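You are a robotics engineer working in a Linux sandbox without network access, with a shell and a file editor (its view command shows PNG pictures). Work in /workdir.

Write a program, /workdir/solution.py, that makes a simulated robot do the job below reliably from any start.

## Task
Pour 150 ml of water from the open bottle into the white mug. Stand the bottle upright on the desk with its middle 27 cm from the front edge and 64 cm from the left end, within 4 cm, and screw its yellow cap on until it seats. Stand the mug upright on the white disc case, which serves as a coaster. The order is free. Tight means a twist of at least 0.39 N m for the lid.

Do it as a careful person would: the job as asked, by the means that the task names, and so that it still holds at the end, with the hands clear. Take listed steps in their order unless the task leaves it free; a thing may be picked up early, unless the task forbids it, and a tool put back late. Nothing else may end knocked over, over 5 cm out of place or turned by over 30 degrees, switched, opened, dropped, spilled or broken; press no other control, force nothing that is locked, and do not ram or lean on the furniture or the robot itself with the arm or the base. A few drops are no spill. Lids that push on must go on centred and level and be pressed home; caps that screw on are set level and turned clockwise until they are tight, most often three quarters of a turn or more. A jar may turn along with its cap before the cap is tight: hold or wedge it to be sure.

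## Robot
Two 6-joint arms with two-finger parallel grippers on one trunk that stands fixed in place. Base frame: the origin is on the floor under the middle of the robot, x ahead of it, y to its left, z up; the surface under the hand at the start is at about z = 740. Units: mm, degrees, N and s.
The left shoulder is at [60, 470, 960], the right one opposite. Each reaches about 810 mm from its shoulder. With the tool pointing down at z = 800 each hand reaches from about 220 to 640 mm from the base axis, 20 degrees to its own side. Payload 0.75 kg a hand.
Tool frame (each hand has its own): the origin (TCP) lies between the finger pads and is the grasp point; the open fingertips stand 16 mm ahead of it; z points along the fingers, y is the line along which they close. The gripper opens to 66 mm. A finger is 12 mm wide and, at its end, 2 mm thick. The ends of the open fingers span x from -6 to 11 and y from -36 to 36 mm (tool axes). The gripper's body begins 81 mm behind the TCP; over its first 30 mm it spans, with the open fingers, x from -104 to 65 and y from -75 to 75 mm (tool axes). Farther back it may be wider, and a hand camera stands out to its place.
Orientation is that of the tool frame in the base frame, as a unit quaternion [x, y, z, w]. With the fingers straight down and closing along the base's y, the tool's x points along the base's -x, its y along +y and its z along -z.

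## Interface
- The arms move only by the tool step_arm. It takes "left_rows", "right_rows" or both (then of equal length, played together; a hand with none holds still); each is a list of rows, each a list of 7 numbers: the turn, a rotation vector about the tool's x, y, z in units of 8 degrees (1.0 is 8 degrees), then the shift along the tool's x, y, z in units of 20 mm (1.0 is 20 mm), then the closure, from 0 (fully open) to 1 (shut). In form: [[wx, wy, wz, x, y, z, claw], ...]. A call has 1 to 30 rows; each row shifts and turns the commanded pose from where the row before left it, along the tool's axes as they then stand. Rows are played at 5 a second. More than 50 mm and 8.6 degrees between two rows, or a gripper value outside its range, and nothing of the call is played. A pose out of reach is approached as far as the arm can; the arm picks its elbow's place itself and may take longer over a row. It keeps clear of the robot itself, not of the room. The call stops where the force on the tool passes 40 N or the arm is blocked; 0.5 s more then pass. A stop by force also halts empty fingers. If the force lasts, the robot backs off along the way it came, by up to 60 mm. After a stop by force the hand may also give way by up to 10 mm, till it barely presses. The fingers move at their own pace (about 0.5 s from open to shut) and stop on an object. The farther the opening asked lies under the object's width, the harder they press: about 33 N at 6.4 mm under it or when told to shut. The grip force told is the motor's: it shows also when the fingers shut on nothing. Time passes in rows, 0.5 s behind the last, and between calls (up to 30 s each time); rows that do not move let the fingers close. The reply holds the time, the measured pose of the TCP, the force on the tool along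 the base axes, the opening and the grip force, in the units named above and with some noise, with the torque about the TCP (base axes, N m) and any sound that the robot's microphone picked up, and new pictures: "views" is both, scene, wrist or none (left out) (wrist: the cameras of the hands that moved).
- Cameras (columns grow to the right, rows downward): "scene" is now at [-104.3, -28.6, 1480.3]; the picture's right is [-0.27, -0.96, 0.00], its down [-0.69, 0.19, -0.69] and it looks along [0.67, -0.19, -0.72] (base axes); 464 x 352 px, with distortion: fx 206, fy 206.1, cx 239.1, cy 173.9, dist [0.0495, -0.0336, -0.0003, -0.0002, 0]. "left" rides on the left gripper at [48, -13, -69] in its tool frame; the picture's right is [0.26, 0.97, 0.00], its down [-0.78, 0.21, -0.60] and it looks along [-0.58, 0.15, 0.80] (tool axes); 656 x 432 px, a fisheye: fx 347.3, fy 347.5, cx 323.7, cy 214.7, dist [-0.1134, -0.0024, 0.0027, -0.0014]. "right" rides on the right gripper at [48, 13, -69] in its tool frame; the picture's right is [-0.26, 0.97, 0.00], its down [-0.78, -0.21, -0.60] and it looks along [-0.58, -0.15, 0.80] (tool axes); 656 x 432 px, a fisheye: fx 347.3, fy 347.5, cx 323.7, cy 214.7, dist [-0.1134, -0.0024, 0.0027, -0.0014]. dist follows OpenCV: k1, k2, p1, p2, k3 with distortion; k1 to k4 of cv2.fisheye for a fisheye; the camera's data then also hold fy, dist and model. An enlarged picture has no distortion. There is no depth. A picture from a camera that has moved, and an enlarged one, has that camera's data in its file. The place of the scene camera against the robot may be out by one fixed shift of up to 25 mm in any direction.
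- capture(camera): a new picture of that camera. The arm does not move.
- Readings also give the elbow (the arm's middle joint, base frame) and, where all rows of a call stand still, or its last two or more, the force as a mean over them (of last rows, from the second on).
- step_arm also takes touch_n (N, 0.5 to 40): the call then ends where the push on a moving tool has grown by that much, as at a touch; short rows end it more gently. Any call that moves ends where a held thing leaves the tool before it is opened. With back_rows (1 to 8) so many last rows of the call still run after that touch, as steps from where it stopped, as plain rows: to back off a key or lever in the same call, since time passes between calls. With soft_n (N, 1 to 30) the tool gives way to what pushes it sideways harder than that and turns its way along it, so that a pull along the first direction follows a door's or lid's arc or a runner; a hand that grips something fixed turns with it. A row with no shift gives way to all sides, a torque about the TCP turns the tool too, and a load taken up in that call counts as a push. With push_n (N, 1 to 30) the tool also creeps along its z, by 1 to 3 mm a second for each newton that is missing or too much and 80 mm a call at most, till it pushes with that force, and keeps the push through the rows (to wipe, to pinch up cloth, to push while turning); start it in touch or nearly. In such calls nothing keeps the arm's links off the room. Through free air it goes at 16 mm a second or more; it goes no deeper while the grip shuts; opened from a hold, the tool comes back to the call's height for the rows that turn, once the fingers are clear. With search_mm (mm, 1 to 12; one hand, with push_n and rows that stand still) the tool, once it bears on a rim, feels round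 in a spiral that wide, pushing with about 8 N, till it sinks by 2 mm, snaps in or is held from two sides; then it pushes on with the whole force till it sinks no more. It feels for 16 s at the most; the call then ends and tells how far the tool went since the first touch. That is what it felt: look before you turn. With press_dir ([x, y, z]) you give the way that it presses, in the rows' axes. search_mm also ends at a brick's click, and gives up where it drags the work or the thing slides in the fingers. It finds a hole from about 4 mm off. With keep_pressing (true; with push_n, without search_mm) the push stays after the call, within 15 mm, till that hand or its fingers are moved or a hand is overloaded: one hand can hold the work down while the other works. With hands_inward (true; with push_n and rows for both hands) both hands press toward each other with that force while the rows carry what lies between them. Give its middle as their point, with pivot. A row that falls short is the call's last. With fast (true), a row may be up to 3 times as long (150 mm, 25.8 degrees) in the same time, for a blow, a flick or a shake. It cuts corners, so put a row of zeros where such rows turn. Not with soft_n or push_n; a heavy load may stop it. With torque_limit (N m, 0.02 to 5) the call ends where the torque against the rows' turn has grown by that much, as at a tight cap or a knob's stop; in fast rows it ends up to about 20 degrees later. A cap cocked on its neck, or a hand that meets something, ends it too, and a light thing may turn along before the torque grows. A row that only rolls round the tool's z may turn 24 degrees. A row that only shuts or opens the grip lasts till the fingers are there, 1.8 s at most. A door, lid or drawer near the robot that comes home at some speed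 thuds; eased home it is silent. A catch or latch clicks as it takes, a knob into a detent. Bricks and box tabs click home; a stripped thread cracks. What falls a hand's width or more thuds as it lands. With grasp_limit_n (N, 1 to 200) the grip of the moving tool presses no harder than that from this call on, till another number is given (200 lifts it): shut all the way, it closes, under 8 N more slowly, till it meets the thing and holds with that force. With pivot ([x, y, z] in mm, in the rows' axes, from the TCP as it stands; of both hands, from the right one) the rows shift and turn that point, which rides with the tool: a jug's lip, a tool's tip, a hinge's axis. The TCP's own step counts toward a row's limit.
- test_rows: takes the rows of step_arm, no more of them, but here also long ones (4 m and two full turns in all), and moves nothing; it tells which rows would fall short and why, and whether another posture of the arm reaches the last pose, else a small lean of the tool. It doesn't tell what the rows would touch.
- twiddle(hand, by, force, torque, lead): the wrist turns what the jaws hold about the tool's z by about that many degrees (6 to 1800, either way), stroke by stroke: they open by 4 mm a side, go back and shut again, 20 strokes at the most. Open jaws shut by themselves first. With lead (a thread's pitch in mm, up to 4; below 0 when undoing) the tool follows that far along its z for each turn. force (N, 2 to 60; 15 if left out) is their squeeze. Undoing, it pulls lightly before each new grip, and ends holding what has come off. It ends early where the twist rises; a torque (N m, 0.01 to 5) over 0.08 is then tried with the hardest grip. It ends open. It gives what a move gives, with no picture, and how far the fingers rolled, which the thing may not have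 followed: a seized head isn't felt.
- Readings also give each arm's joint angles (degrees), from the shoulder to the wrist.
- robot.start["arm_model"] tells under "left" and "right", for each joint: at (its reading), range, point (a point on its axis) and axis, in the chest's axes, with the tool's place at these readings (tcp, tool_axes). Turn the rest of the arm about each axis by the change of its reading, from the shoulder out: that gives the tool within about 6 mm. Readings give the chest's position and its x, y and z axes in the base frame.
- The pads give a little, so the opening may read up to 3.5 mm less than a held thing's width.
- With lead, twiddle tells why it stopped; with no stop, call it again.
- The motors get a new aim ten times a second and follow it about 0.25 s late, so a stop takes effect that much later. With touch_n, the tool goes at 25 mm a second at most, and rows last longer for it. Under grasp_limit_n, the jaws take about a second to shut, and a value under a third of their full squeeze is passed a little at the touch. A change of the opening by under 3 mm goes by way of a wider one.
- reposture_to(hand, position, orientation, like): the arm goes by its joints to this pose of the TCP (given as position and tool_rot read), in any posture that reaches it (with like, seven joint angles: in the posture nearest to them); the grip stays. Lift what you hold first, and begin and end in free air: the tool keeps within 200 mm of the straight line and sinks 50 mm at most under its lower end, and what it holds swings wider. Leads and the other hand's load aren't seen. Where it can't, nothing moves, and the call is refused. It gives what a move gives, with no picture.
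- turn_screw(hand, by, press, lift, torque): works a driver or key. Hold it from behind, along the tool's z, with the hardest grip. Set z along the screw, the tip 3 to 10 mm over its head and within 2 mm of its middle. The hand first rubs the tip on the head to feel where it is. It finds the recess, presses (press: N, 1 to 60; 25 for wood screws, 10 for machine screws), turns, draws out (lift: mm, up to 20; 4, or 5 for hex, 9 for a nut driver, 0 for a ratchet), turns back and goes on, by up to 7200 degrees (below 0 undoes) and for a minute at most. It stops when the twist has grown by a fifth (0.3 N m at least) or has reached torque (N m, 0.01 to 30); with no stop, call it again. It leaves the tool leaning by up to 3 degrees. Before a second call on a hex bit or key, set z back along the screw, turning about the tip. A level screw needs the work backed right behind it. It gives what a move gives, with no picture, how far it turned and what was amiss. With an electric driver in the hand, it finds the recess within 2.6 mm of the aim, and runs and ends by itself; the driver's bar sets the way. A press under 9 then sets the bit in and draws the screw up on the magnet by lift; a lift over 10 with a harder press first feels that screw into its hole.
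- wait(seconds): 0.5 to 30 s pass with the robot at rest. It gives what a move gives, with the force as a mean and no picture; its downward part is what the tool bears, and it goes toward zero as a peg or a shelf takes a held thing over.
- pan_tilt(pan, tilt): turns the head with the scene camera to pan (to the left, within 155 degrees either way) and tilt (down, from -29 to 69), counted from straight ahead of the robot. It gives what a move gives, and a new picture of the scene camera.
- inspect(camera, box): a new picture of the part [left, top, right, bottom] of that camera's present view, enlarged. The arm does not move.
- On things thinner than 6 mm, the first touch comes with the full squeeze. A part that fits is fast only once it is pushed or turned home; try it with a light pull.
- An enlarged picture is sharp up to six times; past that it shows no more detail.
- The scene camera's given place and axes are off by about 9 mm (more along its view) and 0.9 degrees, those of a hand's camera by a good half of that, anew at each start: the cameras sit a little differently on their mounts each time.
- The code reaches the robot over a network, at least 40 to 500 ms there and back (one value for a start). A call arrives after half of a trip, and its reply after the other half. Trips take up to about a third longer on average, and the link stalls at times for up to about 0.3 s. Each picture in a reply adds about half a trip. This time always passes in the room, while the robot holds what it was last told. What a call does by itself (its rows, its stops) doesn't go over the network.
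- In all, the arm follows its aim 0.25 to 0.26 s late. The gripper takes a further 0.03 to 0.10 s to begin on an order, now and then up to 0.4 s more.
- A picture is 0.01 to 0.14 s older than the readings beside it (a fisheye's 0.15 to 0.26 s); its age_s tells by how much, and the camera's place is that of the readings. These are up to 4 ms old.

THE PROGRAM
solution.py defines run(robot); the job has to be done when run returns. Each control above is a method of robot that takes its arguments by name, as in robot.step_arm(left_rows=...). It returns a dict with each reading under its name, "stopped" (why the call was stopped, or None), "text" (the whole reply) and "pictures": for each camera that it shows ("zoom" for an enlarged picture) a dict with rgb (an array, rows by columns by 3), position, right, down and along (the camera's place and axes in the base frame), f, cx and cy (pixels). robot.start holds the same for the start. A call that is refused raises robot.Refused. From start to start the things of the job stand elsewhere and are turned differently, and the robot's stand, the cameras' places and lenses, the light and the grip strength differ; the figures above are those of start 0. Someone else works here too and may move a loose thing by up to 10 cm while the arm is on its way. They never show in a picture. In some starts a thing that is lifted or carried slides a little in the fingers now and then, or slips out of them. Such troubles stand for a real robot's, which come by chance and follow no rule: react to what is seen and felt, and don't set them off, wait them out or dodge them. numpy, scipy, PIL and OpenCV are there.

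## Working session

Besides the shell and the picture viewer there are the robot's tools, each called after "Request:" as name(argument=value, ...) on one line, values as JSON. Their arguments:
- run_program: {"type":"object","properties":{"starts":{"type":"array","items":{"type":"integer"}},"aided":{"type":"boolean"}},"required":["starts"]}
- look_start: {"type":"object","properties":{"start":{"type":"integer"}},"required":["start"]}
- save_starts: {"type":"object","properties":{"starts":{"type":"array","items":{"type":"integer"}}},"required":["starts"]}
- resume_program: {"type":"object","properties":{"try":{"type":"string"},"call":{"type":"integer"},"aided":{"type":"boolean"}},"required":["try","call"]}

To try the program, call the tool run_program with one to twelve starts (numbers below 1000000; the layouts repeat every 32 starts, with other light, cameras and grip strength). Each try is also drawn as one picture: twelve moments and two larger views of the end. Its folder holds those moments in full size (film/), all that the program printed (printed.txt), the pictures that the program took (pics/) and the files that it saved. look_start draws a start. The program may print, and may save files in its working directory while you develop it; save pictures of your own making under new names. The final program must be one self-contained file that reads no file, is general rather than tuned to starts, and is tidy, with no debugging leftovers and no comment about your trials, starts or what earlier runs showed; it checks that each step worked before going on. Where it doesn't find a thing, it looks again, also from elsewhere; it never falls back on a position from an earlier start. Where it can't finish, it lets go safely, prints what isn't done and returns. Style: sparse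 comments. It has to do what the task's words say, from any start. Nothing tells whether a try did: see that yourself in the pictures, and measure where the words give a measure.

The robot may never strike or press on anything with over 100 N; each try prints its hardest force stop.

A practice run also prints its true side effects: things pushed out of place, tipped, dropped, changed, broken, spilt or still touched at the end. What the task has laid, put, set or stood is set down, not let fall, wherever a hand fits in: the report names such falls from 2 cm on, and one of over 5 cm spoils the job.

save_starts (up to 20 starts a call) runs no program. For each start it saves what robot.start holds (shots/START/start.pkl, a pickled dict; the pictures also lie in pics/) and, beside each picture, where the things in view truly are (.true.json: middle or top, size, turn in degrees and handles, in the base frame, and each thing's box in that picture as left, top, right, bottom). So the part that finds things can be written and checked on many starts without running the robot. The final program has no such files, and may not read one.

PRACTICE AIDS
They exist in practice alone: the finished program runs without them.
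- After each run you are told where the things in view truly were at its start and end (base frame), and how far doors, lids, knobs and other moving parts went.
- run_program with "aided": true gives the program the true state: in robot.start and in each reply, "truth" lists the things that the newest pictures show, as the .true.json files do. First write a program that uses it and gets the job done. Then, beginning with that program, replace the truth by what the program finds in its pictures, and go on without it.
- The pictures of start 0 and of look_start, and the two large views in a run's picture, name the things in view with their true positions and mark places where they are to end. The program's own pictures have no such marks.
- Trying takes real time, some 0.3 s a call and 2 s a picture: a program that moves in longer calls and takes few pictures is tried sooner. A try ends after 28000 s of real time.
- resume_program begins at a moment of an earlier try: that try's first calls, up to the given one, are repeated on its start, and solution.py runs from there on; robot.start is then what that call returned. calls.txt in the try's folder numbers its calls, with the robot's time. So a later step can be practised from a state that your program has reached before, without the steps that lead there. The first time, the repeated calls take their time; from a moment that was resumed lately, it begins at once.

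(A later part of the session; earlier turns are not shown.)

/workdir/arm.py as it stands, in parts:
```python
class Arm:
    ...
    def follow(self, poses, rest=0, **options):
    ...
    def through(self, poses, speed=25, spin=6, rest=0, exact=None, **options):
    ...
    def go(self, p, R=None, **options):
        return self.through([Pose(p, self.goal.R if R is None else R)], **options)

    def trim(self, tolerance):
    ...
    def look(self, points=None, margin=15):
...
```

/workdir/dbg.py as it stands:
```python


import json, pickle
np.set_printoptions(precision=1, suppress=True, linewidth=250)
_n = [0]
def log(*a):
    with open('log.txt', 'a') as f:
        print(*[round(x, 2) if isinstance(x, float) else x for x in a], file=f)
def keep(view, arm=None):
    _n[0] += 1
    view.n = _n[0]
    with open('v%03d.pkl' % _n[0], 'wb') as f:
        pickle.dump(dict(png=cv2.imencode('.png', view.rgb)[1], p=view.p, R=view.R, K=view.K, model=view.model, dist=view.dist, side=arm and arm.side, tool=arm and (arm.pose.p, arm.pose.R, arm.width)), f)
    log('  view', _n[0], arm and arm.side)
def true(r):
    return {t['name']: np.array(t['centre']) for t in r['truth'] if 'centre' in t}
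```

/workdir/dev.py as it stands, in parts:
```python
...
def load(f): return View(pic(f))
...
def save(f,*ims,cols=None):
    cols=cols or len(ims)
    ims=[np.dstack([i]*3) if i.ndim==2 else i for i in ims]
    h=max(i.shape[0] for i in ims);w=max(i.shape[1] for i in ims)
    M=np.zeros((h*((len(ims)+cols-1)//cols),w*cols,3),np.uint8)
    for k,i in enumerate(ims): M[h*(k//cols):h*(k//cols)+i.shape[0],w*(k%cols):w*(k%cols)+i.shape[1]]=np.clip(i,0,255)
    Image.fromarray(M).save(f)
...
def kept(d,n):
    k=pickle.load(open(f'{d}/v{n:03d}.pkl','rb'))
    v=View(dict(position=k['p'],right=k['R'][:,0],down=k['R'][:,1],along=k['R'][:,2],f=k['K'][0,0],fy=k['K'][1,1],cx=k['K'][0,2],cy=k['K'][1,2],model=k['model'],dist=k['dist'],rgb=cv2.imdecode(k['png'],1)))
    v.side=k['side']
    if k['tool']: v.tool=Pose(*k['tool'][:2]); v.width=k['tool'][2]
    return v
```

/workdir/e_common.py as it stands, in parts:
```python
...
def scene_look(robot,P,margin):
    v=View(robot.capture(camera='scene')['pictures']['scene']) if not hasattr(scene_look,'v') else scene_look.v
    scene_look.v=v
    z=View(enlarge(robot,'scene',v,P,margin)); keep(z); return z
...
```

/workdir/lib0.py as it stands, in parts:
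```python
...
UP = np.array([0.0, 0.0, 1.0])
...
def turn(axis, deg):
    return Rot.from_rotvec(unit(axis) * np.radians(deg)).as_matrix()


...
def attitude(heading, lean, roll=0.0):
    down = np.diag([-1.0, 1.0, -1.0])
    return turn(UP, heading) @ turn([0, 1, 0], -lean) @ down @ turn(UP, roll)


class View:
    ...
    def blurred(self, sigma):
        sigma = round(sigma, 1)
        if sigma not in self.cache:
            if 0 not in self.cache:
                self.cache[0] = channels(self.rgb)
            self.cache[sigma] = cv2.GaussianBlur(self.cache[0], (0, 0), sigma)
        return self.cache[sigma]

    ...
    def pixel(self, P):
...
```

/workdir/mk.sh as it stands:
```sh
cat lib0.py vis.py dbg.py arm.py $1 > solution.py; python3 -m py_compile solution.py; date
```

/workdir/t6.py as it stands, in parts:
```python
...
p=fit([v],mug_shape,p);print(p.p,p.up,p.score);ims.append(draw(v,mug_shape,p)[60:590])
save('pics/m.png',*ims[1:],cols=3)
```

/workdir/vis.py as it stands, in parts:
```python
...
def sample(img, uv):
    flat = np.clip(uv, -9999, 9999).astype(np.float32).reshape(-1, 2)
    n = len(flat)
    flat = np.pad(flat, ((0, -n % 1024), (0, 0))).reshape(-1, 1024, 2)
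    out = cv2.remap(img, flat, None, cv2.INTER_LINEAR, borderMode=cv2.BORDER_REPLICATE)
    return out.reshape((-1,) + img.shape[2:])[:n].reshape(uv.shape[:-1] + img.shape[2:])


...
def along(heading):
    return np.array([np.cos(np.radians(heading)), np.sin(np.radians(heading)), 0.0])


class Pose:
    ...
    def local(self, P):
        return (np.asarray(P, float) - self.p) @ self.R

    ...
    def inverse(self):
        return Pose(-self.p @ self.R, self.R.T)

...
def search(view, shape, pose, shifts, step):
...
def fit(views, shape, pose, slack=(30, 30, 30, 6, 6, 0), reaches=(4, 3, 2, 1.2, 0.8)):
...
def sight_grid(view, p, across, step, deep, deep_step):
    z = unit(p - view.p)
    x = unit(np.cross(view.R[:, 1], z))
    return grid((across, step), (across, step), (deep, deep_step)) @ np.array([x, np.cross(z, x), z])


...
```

View /workdir/runs/009_start2/film.png

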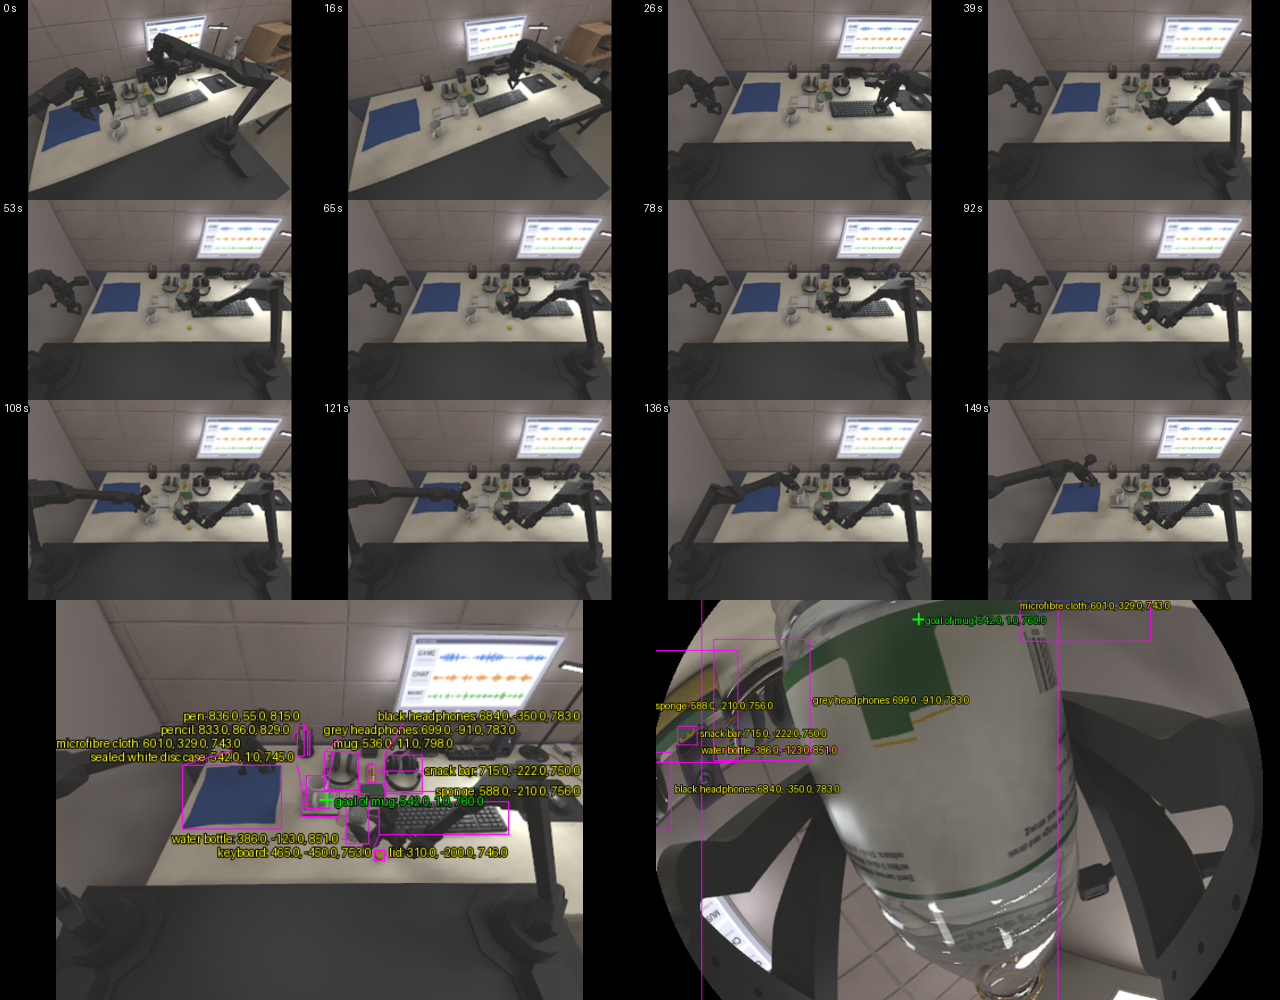

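```bash
cd /workdir && cat >> dbg.py <<'EOF'
import os
class Tape:
    def __init__(s, robot, src=None, upto=0):
        s.robot, s.src, s.upto, s.n = robot, src and '/workdir/runs/' + src, upto, 0
        s.Refused = robot.Refused if robot else KeyError
        os.makedirs('tape', exist_ok=True)
        s.start = s.io('start', lambda: robot.start)
    def io(s, name, f):
        code = lambda r, g: {**r, 'pictures': {k: {**p, 'rgb': g(p['rgb'])} for k, p in (r.get('pictures') or {}).items()}}
        if s.src and s.n <= s.upto:
            was, r = pickle.load(open(f'{s.src}/tape/{s.n:03d}.pkl', 'rb'))
            assert was == name, (s.n, was, name)
            out = code(r, lambda b: cv2.imdecode(b, 1))
        else:
            out = f(); r = code(out, lambda a: cv2.imencode('.png', a)[1])
        pickle.dump((name, r), open(f'tape/{s.n:03d}.pkl', 'wb'))
        Tape.n = s.n; s.n += 1
        return out
    def __getattr__(s, name):
        return lambda **k: s.io(name, lambda: getattr(s.robot, name)(**k))
def tru(r, *names):
    for t in r.get('truth', []):
        if any(n in t['name'] for n in names): log('   TRUE', *t.values())
EOF
cat > e2.py <<'EOF'
def run(robot):
    st=pickle.load(open('/workdir/shots/2/start.pkl','rb'))
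    now=robot.start
    robot=Tape(robot); robot.start={**st,**{k:v for k,v in now.items() if k!='pictures'}}
    A=Arm(robot,'right'); L=Arm(robot,'left'); A.claw=1
    for a in (A,L):
        s0=Pose(st[a.side+'_position'],Rot.from_quat(st[a.side+'_tool_rot']).as_matrix()); v=View(a.lens)
        a.told=a.mount=s0.inverse()*Pose(v.p,v.R)
    A.mount=Pose(A.told.p+[-9.9,.3,-.7],A.told.R); L.mount=Pose(L.told.p+[2,-.5,-2.8],L.told.R); L.claw=1-44/66
    M=np.array([555,8,750.]); h=50
    held=Pose([2.5,0,0])*Pose([0,0,0],attitude(0,80).T)*Pose([0,0,-95])
    def tool(th,lipz,back=12):
        R=turn(along(h),th)@turn(UP,h)
        lip=M+lipz*UP+back*along(h+90)
        return Pose(lip-R@[0,-11,213],R)*held.inverse()
    L.go([350,300,1050])
    A.go(A.pose.p+30*UP,speed=6)
    A.go([400,20,875],attitude(h+5,80),speed=12)
    A.through([tool(0,235,150)],speed=12)
    scene_look(robot,[M+60*UP],55)
    A.through([tool(20,225,105),tool(40,180,50),tool(52,145,20),tool(58,130)],speed=8,spin=3,exact=2)
    scene_look(robot,[M+60*UP+60*along(h+90)],150); A.look(); tru(A.reply,'bottle','mug')
    for th in range(60,80,2):
        A.through([tool(th,np.interp(th,[58,70],[130,115]))],speed=3,spin=.5,rest=5)
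        log(th,A.reply['text'].split('head pan')[1])
        scene_look(robot,[M+70*UP],55); tru(robot.wait(seconds=.5),'bottle','mug')
        if th in (68,74): A.look()
    A.through([tool(58,130),tool(52,145,20),tool(40,180,50),tool(20,225,105),tool(0,235,150)],speed=8,spin=3)
    scene_look(robot,[M+70*UP],55)
    A.go([400,20,875],attitude(h+5,80),speed=12)
    A.go([392,-126,875],attitude(46,80),speed=12)
    d=A.pose.R.T@-UP
    A.follow([],15,push_n=4,press_dir=list(d)); log(A.reply['text']); tru(robot.wait(seconds=.5),'bottle','mug')
    scene_look(robot,[[392,-126,850]],120)
EOF
cat e_common.py e2.py > e_.py; sh mk.sh e_.py
```

```text
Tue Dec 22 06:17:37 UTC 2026
```

Request:
resume_program(try="009_start2", call=77, aided=true)

```text
start 2: the program ran to its end; ended at 240 s after 49 calls; force stops 0; side effects: water bottle is still touched; picture: runs/010_start2/film.png
truly, at the start (base frame, mm): water bottle middle [468.0, -143.0, 846.0], turned 125.0 degrees; mug middle [366.0, 63.0, 787.0], turned 162.0 degrees; left desk end top [465.0, -105.0, 740.0], turned -90.0 degrees; sealed white disc case middle [540.0, 0.0, 745.0], turned -90.0 degrees; lid middle [310.0, -200.0, 746.0], turned -90.0 degrees
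truly, at the end (base frame, mm): water bottle middle [389.0, -121.0, 847.0], turned 133.0 degrees; mug middle [536.0, 11.0, 798.0], turned 171.0 degrees; sealed white disc case middle [542.0, 1.0, 745.0], turned -90.0 degrees; lid middle [310.0, -200.0, 746.0], turned -90.0 degrees; sponge middle [588.0, -210.0, 756.0]; keyboard middle [465.0, -450.0, 753.0], turned -88.0 degrees; grey headphones middle [699.0, -91.0, 783.0], turned -102.0 degrees; snack bar middle [715.0, -222.0, 750.0], turned -6.0 degrees; black headphones middle [684.0, -350.0, 783.0], turned -90.0 degrees; microfibre cloth middle [601.0, 329.0, 743.0], its own corners [[424.0, 487.0, 743.0], [445.0, 164.0, 744.0], [767.0, 178.0, 743.0], [747.0, 500.0, 745.0]], 100% lying open
```

```bash
cd /workdir && cut -c1-210 runs/010_start2/log.txt | grep -v '^left_\|^right_\|^chest' ; ls runs/010_start2/pics; head -3 runs/010_start2/calls.txt; tail -2 runs/010_start2/calls.txt
```

```text
left t 151.1 goal [ 350.  300. 1050.] err [0.2 0.  6.3] [-0.8 -0.8  0. ] F [11.2 -6.4  3.2] q [ 27. -23. 119.   8.  54. -17.] w 43.9 
right t 153.1 goal [ 391.  -126.6  871.4] err [ -1.   -1.2 -15.1] [-1.1  1.   0. ] F [  5.4   6.4 -20.7] q [ 46.  30. 135.  -2. -62.  -0.] w 58.9 
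right t 156.6 goal [400.  20. 875.] err [-0.9 -3.8  0.2] [-0.7  0.2 -0.3] F [ -7.  -11.9   2.6] q [ 55.  38. 109.   1. -46.  -1.] w 58.9 
right t 159.4 goal [431.9 111.8 869.5] err [ 0.5 -4.4 -4.5] [-0.4  0.3 -0. ] F [ -9.4 -16.9   3.8] q [ 60.  51.  81.  19. -33. -14.] w 58.9 
  view 1 None
right t 166.4 goal [466.6  82.8 828.1] err [-0.4 -2.5 -4.7] [-1.3 -0.1  0.1] F [ -9.4 -11.9   6.5] q [ 52.  58.  80. -10. -42.  64.] w 59.0 
right t 168.1 goal [466.6  82.8 828.1] err [ 1.2 -0.4 -0.4] [-0.5 -0.1  0. ] F [-10.9 -12.5   6.2] q [ 52.  58.  79. -10. -42.  65.] w 59.0 
  view 2 None
  view 3 right
   TRUE water bottle [468.0, 81.0, 832.0] [64.0, 64.0, 213.0] 132.0 58 [748.0, 917.0]
   TRUE mug [536.0, 11.0, 798.0] [116.0, 78.0, 95.0] 171.0 0 [750.0, 845.0] [[483.0, 19.0, 806.0]]
right t 172.1 goal [465.2  83.9 829.3] err [ 1.6 -0.5 -1.1] [-0.5 -0.2  0. ] F [ 1.1 -0.7 -1.5] q [ 52.  58.  79. -10. -42.  67.] w 59.0 
60 , tilt: [-0.1, 48.0]
  view 4 None
   TRUE water bottle [467.0, 82.0, 832.0] [64.0, 64.0, 213.0] 131.0 60 [750.0, 915.0]
   TRUE mug [536.0, 11.0, 798.0] [116.0, 78.0, 95.0] 171.0 0 [750.0, 845.0] [[483.0, 19.0, 806.0]]
right t 177.2 goal [464.   84.9 830.5] err [ 1.8 -0.8 -1.6] [-0.2 -0.2 -0. ] F [-3.  -4.6  2.1] q [ 52.  58.  79. -10. -43.  69.] w 59.0 
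62 , tilt: [-0.1, 48.0]
  view 5 None
   TRUE water bottle [466.0, 83.0, 833.0] [64.0, 64.0, 213.0] 131.0 62 [754.0, 912.0]
   TRUE mug [536.0, 11.0, 798.0] [116.0, 78.0, 95.0] 171.0 0 [750.0, 845.0] [[483.0, 19.0, 806.0]]
right t 182.0 goal [462.8  85.9 831.7] err [ 1.2 -0.5 -2.9] [-0.5 -0.2 -0. ] F [ 0.5  0.3 -1.4] q [ 52.  58.  79. -10. -43.  71.] w 59.0 
64 , tilt: [-0.1, 48.0]
  view 6 None
   TRUE water bottle [464.0, 84.0, 832.0] [64.0, 64.0, 213.0] 130.0 64 [755.0, 909.0]
   TRUE mug [536.0, 11.0, 798.0] [116.0, 78.0, 95.0] 171.0 0 [750.0, 845.0] [[483.0, 19.0, 806.0]]
right t 187.2 goal [461.8  86.8 833.1] err [ 0.9 -0.8 -4.1] [-0.6 -0.1 -0. ] F [ 4.5  4.3 -1.8] q [ 52.  58.  79. -10. -44.  73.] w 59.0 
66 , tilt: [-0.1, 48.0]
  view 7 None
   TRUE water bottle [462.0, 84.0, 832.0] [64.0, 64.0, 213.0] 129.0 66 [758.0, 906.0]
   TRUE mug [536.0, 11.0, 798.0] [116.0, 78.0, 95.0] 171.0 0 [750.0, 845.0] [[483.0, 19.0, 806.0]]
right t 192.2 goal [460.9  87.6 834.4] err [ 1.3 -1.7 -5.9] [-0.7  0.2 -0.2] F [-2.2 -1.6 -1. ] q [ 52.  58.  79. -10. -44.  75.] w 59.0 
68 , tilt: [-0.1, 48.0]
  view 8 None
   TRUE water bottle [462.0, 84.0, 832.0] [64.0, 64.0, 213.0] 127.0 68 [760.0, 903.0]
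   TRUE mug [536.0, 11.0, 798.0] [116.0, 78.0, 95.0] 171.0 0 [750.0, 845.0] [[483.0, 19.0, 806.0]]
  view 9 right
right t 198.0 goal [460.   88.3 835.8] err [ 0.9 -1.4 -6.7] [-0.8  0.3 -0.2] F [-0.1 -1.8 -0.9] q [ 52.  58.  79. -10. -44.  77.] w 59.0 
70 , tilt: [-0.1, 48.0]
  view 10 None
   TRUE water bottle [461.0, 85.0, 832.0] [64.0, 64.0, 213.0] 125.0 70 [764.0, 900.0]
   TRUE mug [536.0, 11.0, 798.0] [116.0, 78.0, 95.0] 171.0 0 [750.0, 845.0] [[483.0, 19.0, 806.0]]
right t 203.2 goal [459.3  88.9 839.8] err [  0.7  -1.4 -10.7] [-1.2  0.1 -0.1] F [ 5.4  6.  -6.7] q [ 52.  58.  80. -10. -44.  78.] w 59.0 
72 , tilt: [-0.1, 48.0]
  view 11 None
   TRUE water bottle [460.0, 85.0, 832.0] [64.0, 64.0, 213.0] 124.0 72 [766.0, 898.0]
   TRUE mug [536.0, 11.0, 798.0] [116.0, 78.0, 95.0] 171.0 0 [750.0, 845.0] [[483.0, 19.0, 806.0]]
right t 208.1 goal [458.7  89.4 843.7] err [  0.5  -1.6 -13.2] [-1.5 -0.8 -0. ] F [ 4.5  6.8 -7. ] q [ 52.  58.  80. -10. -45.  80.] w 58.7 
74 , tilt: [-0.1, 48.0]
  view 12 None
   TRUE water bottle [459.0, 86.0, 834.0] [64.0, 64.0, 213.0] 123.0 73 [770.0, 898.0]
   TRUE mug [536.0, 11.0, 798.0] [116.0, 78.0, 95.0] 171.0 0 [750.0, 845.0] [[483.0, 19.0, 806.0]]
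  view 13 right
right t 213.9 goal [458.2  89.8 847.7] err [  0.   -1.4 -15.8] [-2.  -1.2  0.2] F [  4.6   6.9 -10.4] q [ 52.  58.  80. -11. -45.  81.] w 58.9 
76 , tilt: [-0.1, 48.0]
  view 14 None
   TRUE water bottle [458.0, 86.0, 835.0] [64.0, 64.0, 213.0] 122.0 74 [773.0, 897.0]
   TRUE mug [536.0, 11.0, 798.0] [116.0, 78.0, 95.0] 171.0 0 [750.0, 845.0] [[483.0, 20.0, 806.0]]
right t 218.6 goal [457.8  90.2 851.7] err [  0.4  -1.2 -16.5] [-1.9 -1.1  0.1] F [  8.7  12.2 -10.9] q [ 52.  58.  80. -11. -45.  83.] w 58.9 
78 , tilt: [-0.1, 48.0]
  view 15 None
   TRUE water bottle [458.0, 86.0, 838.0] [64.0, 64.0, 213.0] 120.0 76 [779.0, 897.0]
   TRUE mug [536.0, 11.0, 798.0] [116.0, 78.0, 95.0] 171.0 0 [750.0, 845.0] [[483.0, 20.0, 806.0]]
right t 227.3 goal [431.9 111.8 869.5] err [ -0.6  -6.7 -31.8] [-2.   1.8 -0.1] F [  0.6  -1.2 -11.2] q [ 60.  54.  81.  18. -32. -14.] w 58.9 
  view 16 None
right t 230.7 goal [400.  20. 875.] err [ -2.2  -1.5 -22.3] [-1.7  1.7 -0.2] F [  8.4  12.9 -17.4] q [ 56.  40. 108.   1. -46.  -0.] w 58.9 
right t 234.2 goal [ 392. -126.  875.] err [ -1.5  -1.8 -16.5] [-1.7  1.5  0.1] F [  6.1   8.  -19.2] q [ 46.  30. 135.   0. -62.  -0.] w 58.9 
right t 238.2 goal [ 392. -126.  875.] err [  2.2   0.8 -38.1] [ 0.2 -0.5 -0. ] F [-4.  -3.9  9.9] q [ 46.  37. 132.   0. -70.  -0.] w 58.8 
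time_s: 238.2
right joints allow a turn about the tool's z of: [170.0, -170.0]
head pan, tilt: [-0.1, 48.0]
   TRUE water bottle [389.0, -121.0, 847.0] [64.0, 64.0, 213.0] 133.0 1 [740.0, 954.0]
   TRUE mug [536.0, 11.0, 798.0] [116.0, 78.0, 95.0] 171.0 0 [750.0, 845.0] [[483.0, 19.0, 806.0]]
  view 17 None
105_scene.json
105_scene.png
106_zoom.json
106_zoom.png
109_zoom.json
109_zoom.png
111_right.json
111_right.png
113_zoom.json
113_zoom.png
116_zoom.json
116_zoom.png
120_zoom.json
120_zoom.png
124_zoom.json
124_zoom.png
127_zoom.json
127_zoom.png
129_right.json
129_right.png
132_zoom.json
132_zoom.png
135_zoom.json
135_zoom.png
138_zoom.json
138_zoom.png
141_right.json
141_right.png
143_zoom.json
143_zoom.png
146_zoom.json
146_zoom.png
150_zoom.json
150_zoom.png
156_zoom.json
156_zoom.png
1 1.0 s step_arm
2 4.9 s step_arm
3 9.1 s step_arm
125 239.6 s wait
126 240.0 s inspect
```

```bash
cd /workdir && cat > t7.py <<'EOF'
from dev import *
import sys
d=sys.argv[1]; cols=int(sys.argv[2]); sc=float(sys.argv[3])
ims=[]
for n in sys.argv[4:]:
    v=kept('runs/'+d,int(n)); im=np.clip(v.rgb*(170/np.percentile(v.rgb,85)),0,255).astype(np.uint8)
    im=cv2.resize(im,None,fx=sc,fy=sc,interpolation=cv2.INTER_AREA); cv2.putText(im,n,(4,16),0,.5,(255,0,0),1); ims.append(im)
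save('pics/m.png',*ims,cols=cols)
EOF
python3 t7.py 010_start2 3 1 1 7 8 10 11 12 14 15 16
```

```text
(no output)
```

View /workdir/pics/m.png

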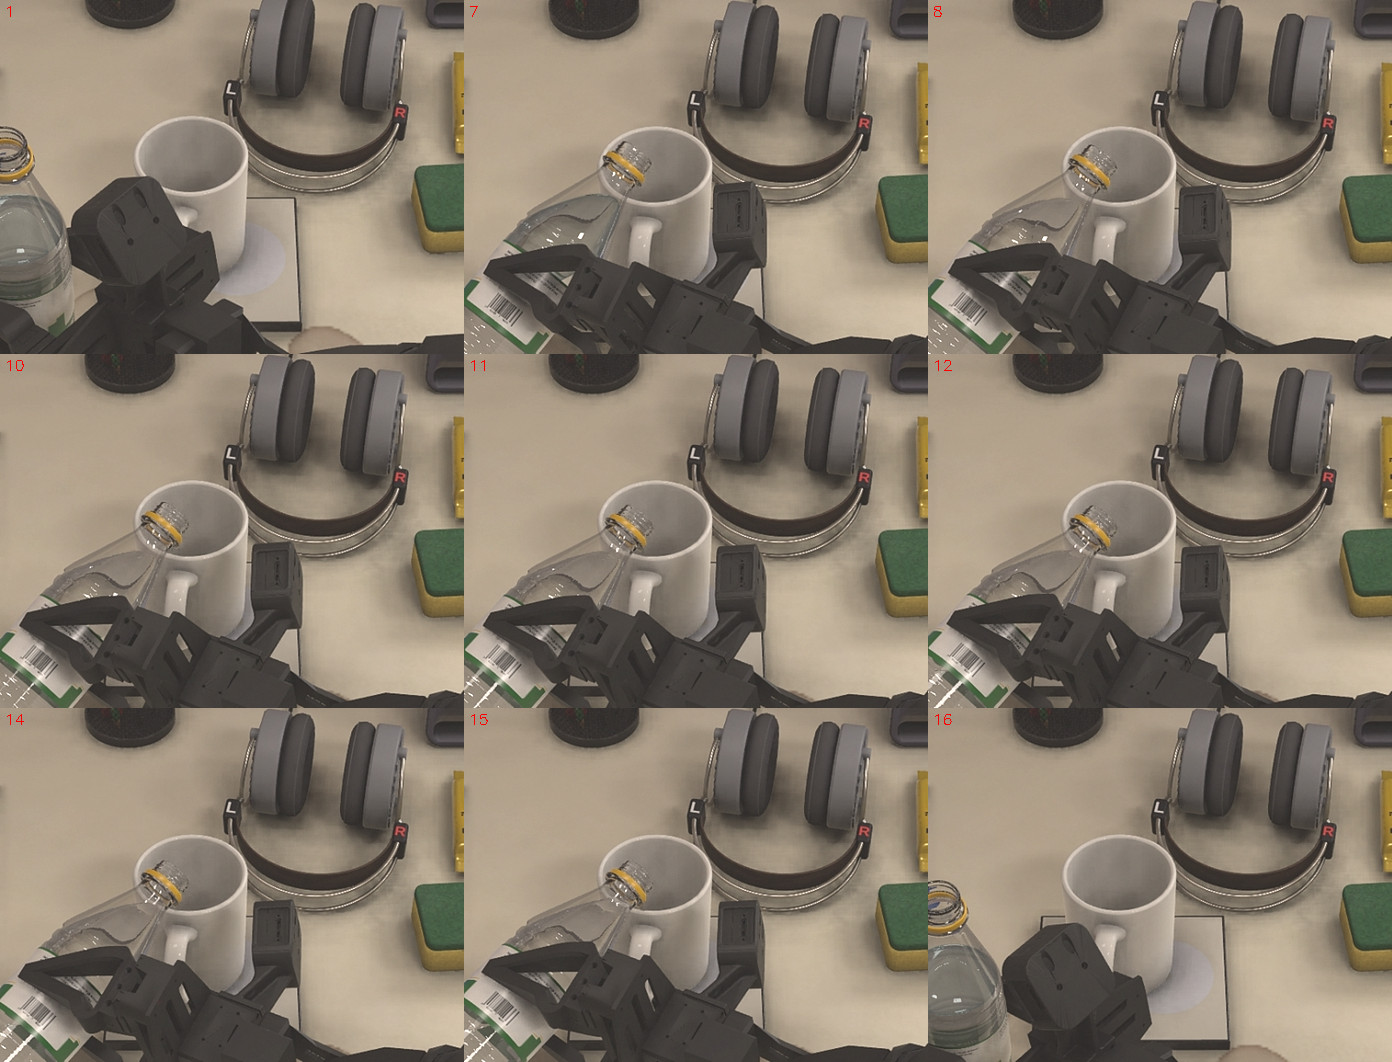

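```bash
cd /workdir && cat > t8.py <<'EOF'
from dev import *
d='runs/010_start2'
ims=[]
g=lambda v:np.clip(v.rgb*(170/np.percentile(v.rgb,85)),0,255).astype(np.uint8)
ims.append(g(kept(d,13)))
ims.append(cv2.resize(g(kept(d,15))[110:260,60:290],None,fx=2.85,fy=2.85,interpolation=cv2.INTER_CUBIC))
ims.append(cv2.resize(g(kept(d,7))[110:260,60:290],None,fx=2.85,fy=2.85,interpolation=cv2.INTER_CUBIC))
ims.append(np.hstack([cv2.resize(g(kept('runs/009_start2',9))[40:256,150:314],None,fx=2,fy=2),cv2.resize(g(kept(d,17))[40:256,150:314],None,fx=2,fy=2)]))
save('pics/m.png',*ims,cols=2)
EOF
python3 t8.py
```

```text
(no output)
```

View /workdir/pics/m.png

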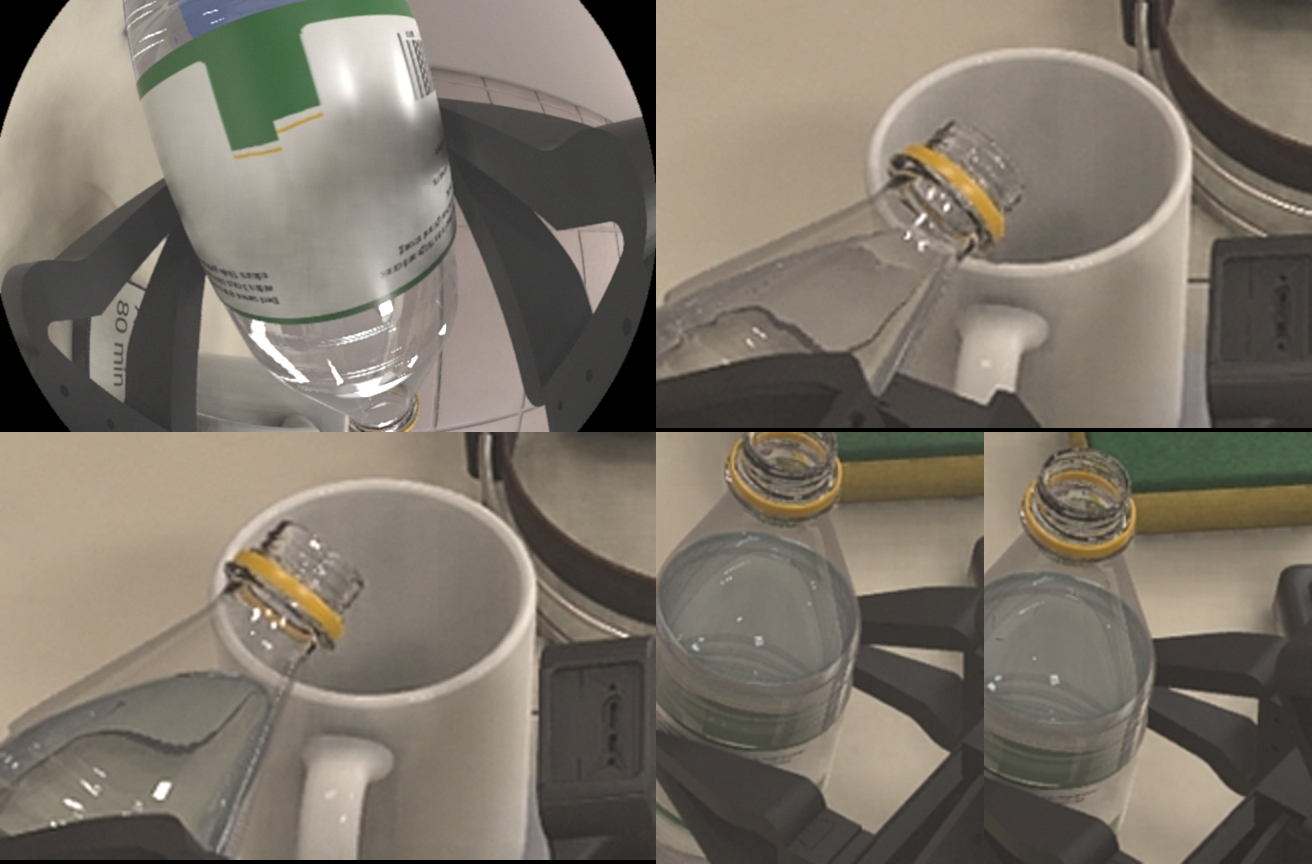

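```bash
cd /workdir && python3 - <<'EOF'
s=open('e2.py').read()
a=s.index("    L.go([350,300,1050])"); b=s.index("    A.through([tool(58,130),tool(52")
s=s[:a]+'''    L.go([580,130,1010],attitude(-35,8))
    L.look([M+70*UP],70)
    A.go(A.pose.p+30*UP,speed=6)
    A.go([400,20,875],attitude(h+5,80),speed=12)
    A.through([tool(0,235,150)],speed=12)
    scene_look(robot,[M+60*UP],55)
    A.through([tool(20,225,105),tool(40,190,50),tool(55,160,20),tool(72,135)],speed=8,spin=3,exact=2)
    for th in range(76,92,2):
        A.through([tool(th,np.interp(th,[72,88],[135,120]))],speed=3,spin=.5,rest=3)
        L.look([M+70*UP],70)
        A.trim(3)
        log(th,A.reply['text'].split('head pan')[1]); tru(robot.wait(seconds=3),'bottle')
        scene_look(robot,[M+70*UP],55); L.look([M+70*UP],70)
'''+s[b:].replace("tool(58,130),tool(52,145,20),tool(40,180,50)","tool(72,140),tool(55,160,20),tool(40,190,50)").replace("    scene_look(robot,[M+70*UP],55)\n","    scene_look(robot,[M+70*UP],55); L.look([M+70*UP],70)\n")
open('e2.py','w').write(s)
EOF
cat e_common.py e2.py > e_.py; sh mk.sh e_.py
```

```text
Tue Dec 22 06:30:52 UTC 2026
```

Request:
resume_program(try="009_start2", call=77, aided=true)

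```text
start 2: the program ran to its end; ended at 272 s after 65 calls; force stops 0; side effects: water bottle is still touched; picture: runs/011_start2/film.png
truly, at the start (base frame, mm): water bottle middle [468.0, -143.0, 846.0], turned 125.0 degrees; mug middle [366.0, 63.0, 787.0], turned 162.0 degrees; left desk end top [465.0, -105.0, 740.0], turned -90.0 degrees; sealed white disc case middle [540.0, 0.0, 745.0], turned -90.0 degrees; lid middle [310.0, -200.0, 746.0], turned -90.0 degrees
truly, at the end (base frame, mm): water bottle middle [389.0, -121.0, 847.0], turned 132.0 degrees; mug middle [536.0, 11.0, 798.0], turned 171.0 degrees; left desk end top [465.0, -105.0, 740.0], turned -90.0 degrees; sealed white disc case middle [542.0, 1.0, 745.0], turned -90.0 degrees; lid middle [310.0, -200.0, 746.0], turned -90.0 degrees; sponge middle [588.0, -210.0, 756.0]; pencil middle [833.0, 86.0, 829.0], turned -29.0 degrees; microfibre cloth middle [601.0, 329.0, 743.0], its own corners [[424.0, 487.0, 743.0], [445.0, 164.0, 744.0], [767.0, 178.0, 743.0], [747.0, 500.0, 745.0]], 100% lying open; keyboard middle [465.0, -450.0, 753.0], turned -88.0 degrees; grey headphones middle [699.0, -91.0, 783.0], turned -102.0 degrees; snack bar middle [715.0, -222.0, 750.0], turned -6.0 degrees; pen middle [836.0, 55.0, 815.0], turned 29.0 degrees; marker pen middle [863.0, 87.0, 811.0], turned 17.0 degrees; pen middle [859.0, 42.0, 815.0], turned 91.0 degrees; pencil middle [888.0, 55.0, 829.0], turned 150.0 degrees; pen pot middle [861.0, 70.0, 789.0], turned -90.0 degrees
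```

```bash
cd /workdir && cut -c1-150 runs/011_start2/log.txt | grep 'TRUE\|view\|tilt' | tr '\n' ' ' | sed 's/TRUE water bottle//g; s/\[64.0, 64.0, 213.0\]//g; s/view//g; s/  */ /g; s/, tilt: \[-0.1, 48.0\]/\n/g'; cat > t8.py <<'EOF'
from dev import *
d='runs/011_start2'
ims=[]
g=lambda v:np.clip(v.rgb*(170/np.percentile(v.rgb,85)),0,255).astype(np.uint8)
for n in [4,7,10,13,16,19,22,25,27]:
    v=kept(d,n); ims.append(cv2.resize(g(v)[100:260,100:290],None,fx=2.3,fy=2.3,interpolation=cv2.INTER_CUBIC))
save('pics/m.png',*ims,cols=3)
EOF
python3 t8.py
```

```text
 1 left 2 None 3 left 76 
 [458.0, 88.0, 864.0] 121.0 76 [806.0, 922.0] 4 None 5 left 6 left 78 
 [458.0, 88.0, 866.0] 119.0 78 [810.0, 921.0] 7 None 8 left 9 left 80 
 [458.0, 89.0, 867.0] 115.0 80 [816.0, 919.0] 10 None 11 left 12 left 82 
 [457.0, 88.0, 868.0] 105.0 82 [820.0, 916.0] 13 None 14 left 15 left 84 
 [457.0, 87.0, 870.0] 96.0 84 [825.0, 915.0] 16 None 17 left 18 left 86 
 [458.0, 87.0, 875.0] 85.0 86 [833.0, 916.0] 19 None 20 left 21 left 88 
 [458.0, 88.0, 879.0] 66.0 88 [841.0, 916.0] 22 None 23 left 24 left 90 
 [458.0, 88.0, 882.0] 42.0 91 [847.0, 918.0] 25 None 26 left 27 None 28 left head pan
 [389.0, -121.0, 847.0] 132.0 2 [739.0, 955.0] TRUE mug [536.0, 11.0, 798.0] [116.0, 78.0, 95.0] 171.0 0 [750.0, 845.0] [[483.0, 19.0, 806.0]] 29 None 
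```

View /workdir/pics/m.png

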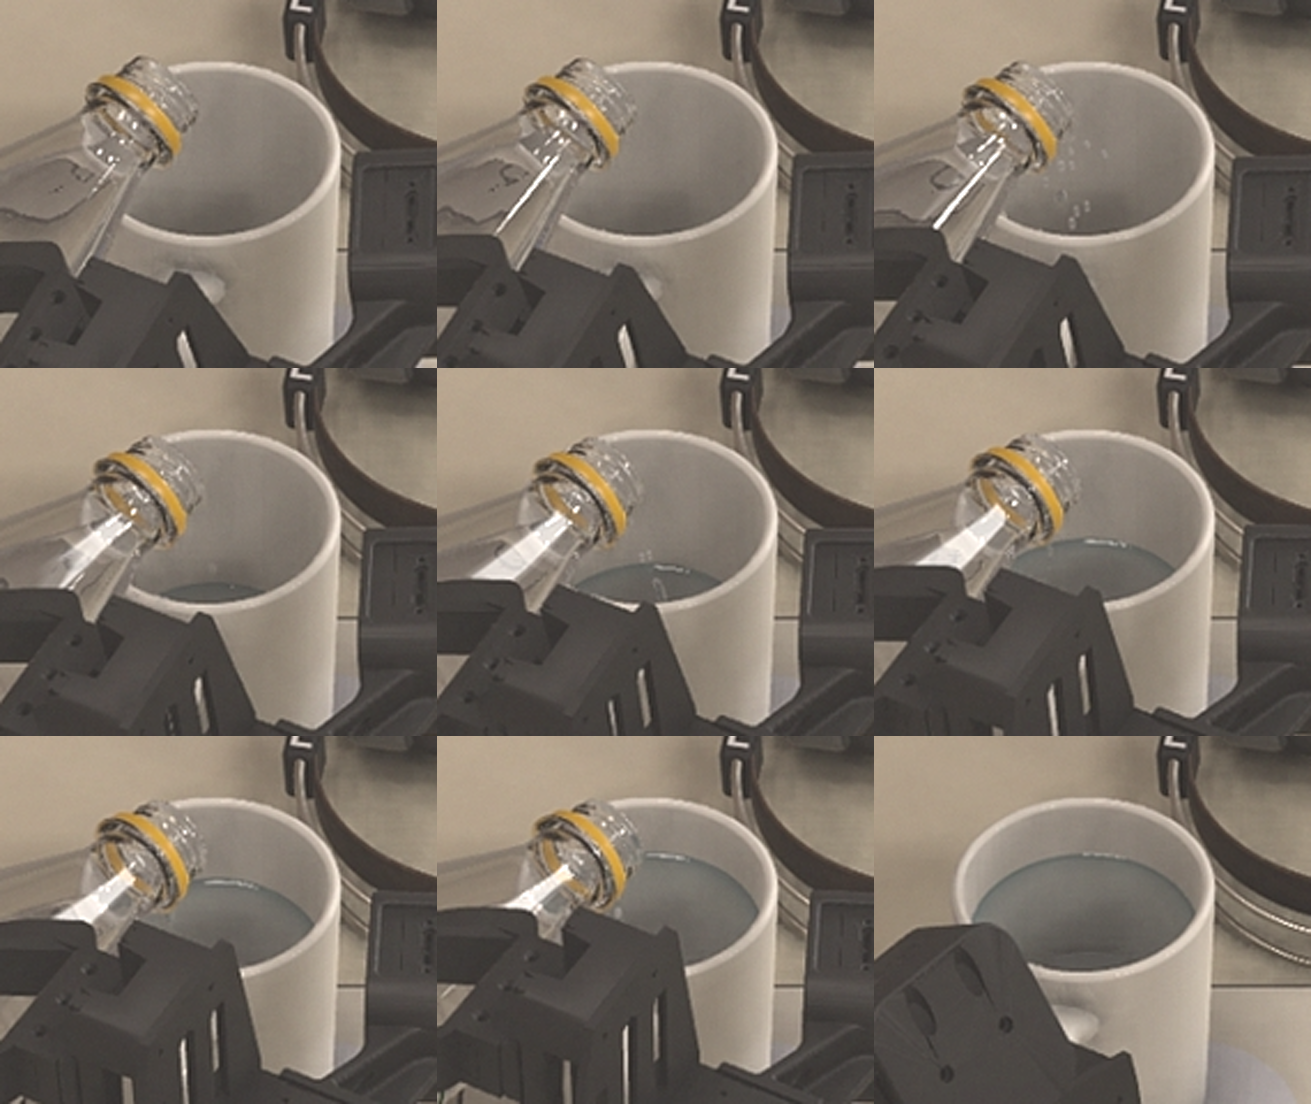

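```bash
cd /workdir && python3 t7.py 011_start2 3 .7 1 5 8 11 14 17 20 26 28
```

```text
(no output)
```

View /workdir/pics/m.png

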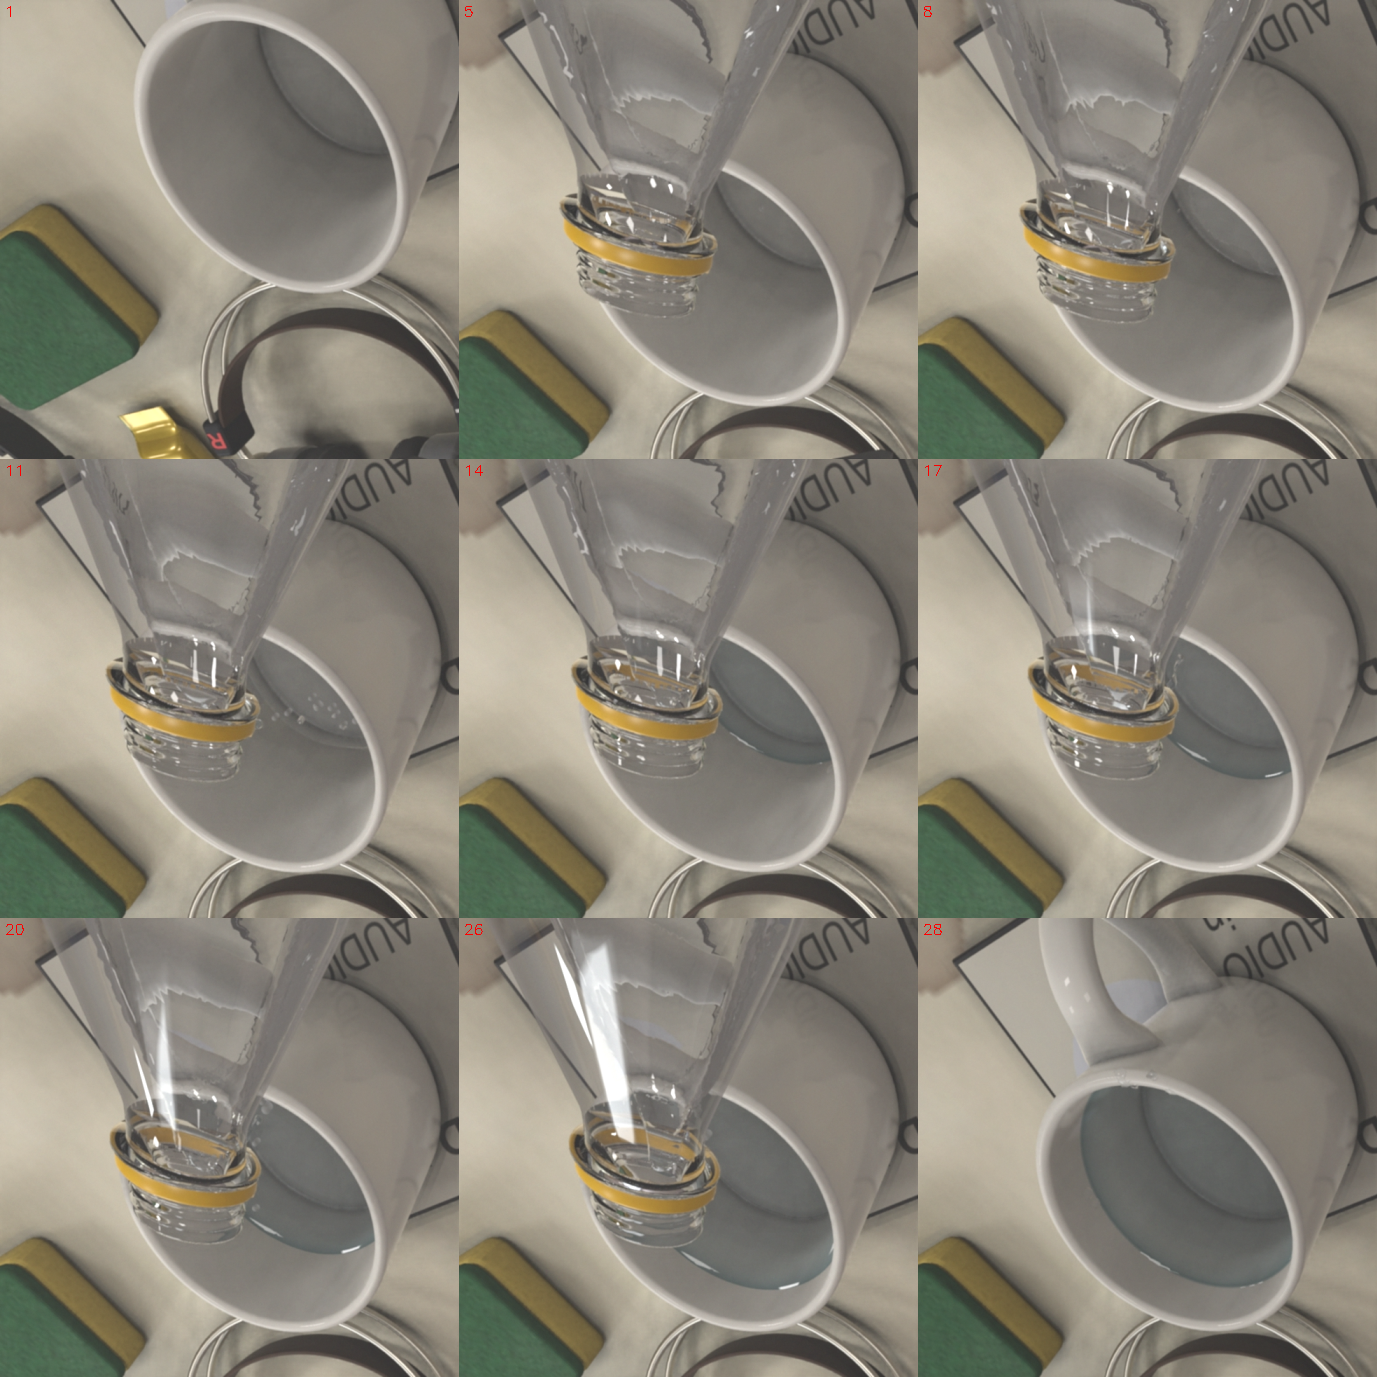

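```bash
cd /workdir && cat > t9.py <<'EOF'
from dev import *
d='runs/011_start2'
def findmug(v,guess,w=30):
    p=Pose(guess);S=sight_grid(v,p.p+95*UP,w,1.5,20,8);p.p+=S[search(v,rim_shape,p,S,1.5).argmax()]
    return fit([v],mug_shape,p)
ims=[]
Z=np.arange(0,95,.25)
for n in [1,5,8,11,14,17,20,23,26,28,2,10,13,16,19,22,25,27]:
    v=kept(d,n); p=findmug([555,8,750]  if 0 else v,[555,8,750]) if v.side else None
    if p is None:
        p=Pose([555,8,750]);S=sight_grid(v,p.p+95*UP,30,1.5,0,8);p.p+=S[search(v,rim_shape,p,S,1.5).argmax()];p=fit([v],mug_shape,p,(10,10,10,.5,.5,0))
    eye=p.local(v.p); a0=np.arctan2(eye[1],eye[0])+np.pi
    a=a0+np.radians(np.arange(-70,70,1.))
    P=np.stack(np.broadcast_arrays(35*np.cos(a)[None],35*np.sin(a)[None],Z[:,None]),-1)
    top=P+(eye-P)*((95-P[...,2:])/(eye[2]-P[...,2:])); vis=np.hypot(top[...,0],top[...,1])<33
    uv=v.pixel(p(P)); c=sample(v.blurred(.8),uv)
    im=sample(v.rgb,uv)*(200/np.percentile(v.rgb,85))*vis[...,None]
    im[::40,::6]=(255,0,0)
    e=lambda k:np.nanmedian(np.where((vis[8:]&vis[:-8]),c[:-8,:,k]-c[8:,:,k],np.nan),axis=1)
    b=np.nan_to_num(e(3));l=np.nan_to_num(e(0)); ok=(Z[4:-4]<88)
    i=(b*ok).argmax(); j=(-l*ok).argmax()
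    print(n,v.side,p.p,p.up*57.3,round(p.score,2),'blue',Z[4+i],b[i].round(3),'dark',Z[4+j],l[j].round(3))
    ims.append(im[::-1])
save('pics/m.png',*ims,cols=9)
EOF
python3 t9.py 2>/dev/null
```

```text
1 left [587.81  20.19 758.95] [ 0.16  4.82 57.1 ] 0.32 blue 83.75 0.002 dark 62.0 -0.004
5 left [557.82  13.55 743.82] [-0.12  1.08 57.29] 0.44 blue 1.5 0.004 dark 1.0 -0.014
8 left [556.09  15.31 746.32] [ 0.06  0.9  57.29] 0.42 blue 40.75 0.004 dark 1.0 -0.025
11 left [558.95  11.91 742.14] [-0.63  1.7  57.27] 0.42 blue 9.25 0.006 dark 30.25 -0.015
14 left [558.65  12.22 742.23] [-0.56  1.64 57.27] 0.4 blue 16.5 0.047 dark 16.0 -0.069
17 left [557.69  14.18 739.15] [ 0.96 -2.05 57.26] 0.35 blue 34.75 0.055 dark 34.75 -0.095
20 left [556.51  14.64 744.98] [-0.05  1.1  57.29] 0.4 blue 44.5 0.064 dark 44.25 -0.123
23 left [558.23  12.79 738.11] [ 0.91 -1.6  57.27] 0.34 blue 59.25 0.049 dark 60.25 -0.062
26 left [557.89  13.57 738.61] [ 0.82 -1.77 57.27] 0.34 blue 72.25 0.067 dark 72.75 -0.071
28 left [554.52  17.54 748.86] [ 0.13  0.59 57.3 ] 0.5 blue 70.25 0.088 dark 70.0 -0.19
2 None [548.4   35.82 745.49] [ 0.02 -0.01 57.3 ] 0.52 blue 26.25 0.003 dark 33.5 -0.028
10 None [548.93  35.55 744.52] [-0.06 -0.04 57.3 ] 0.47 blue 59.5 0.004 dark 42.5 -0.03
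13 None [545.44  35.76 747.77] [-0.11 -0.03 57.3 ] 0.47 blue 31.0 0.036 dark 31.25 -0.094
16 None [547.54  35.67 745.94] [-0.06 -0.07 57.3 ] 0.45 blue 39.75 0.035 dark 40.25 -0.114
19 None [549.7   35.75 744.84] [ 0.02  0.02 57.3 ] 0.46 blue 49.25 0.045 dark 26.5 -0.121
22 None [549.15  35.8  744.86] [ 0.06 -0.04 57.3 ] 0.44 blue 62.5 0.041 dark 60.5 -0.055
25 None [549.88  36.17 744.52] [ 0.03 -0.04 57.3 ] 0.39 blue 73.5 0.036 dark 73.0 -0.105
27 None [547.28  35.77 746.48] [-0.06 -0.06 57.3 ] 0.54 blue 74.0 0.041 dark 73.25 -0.105
```

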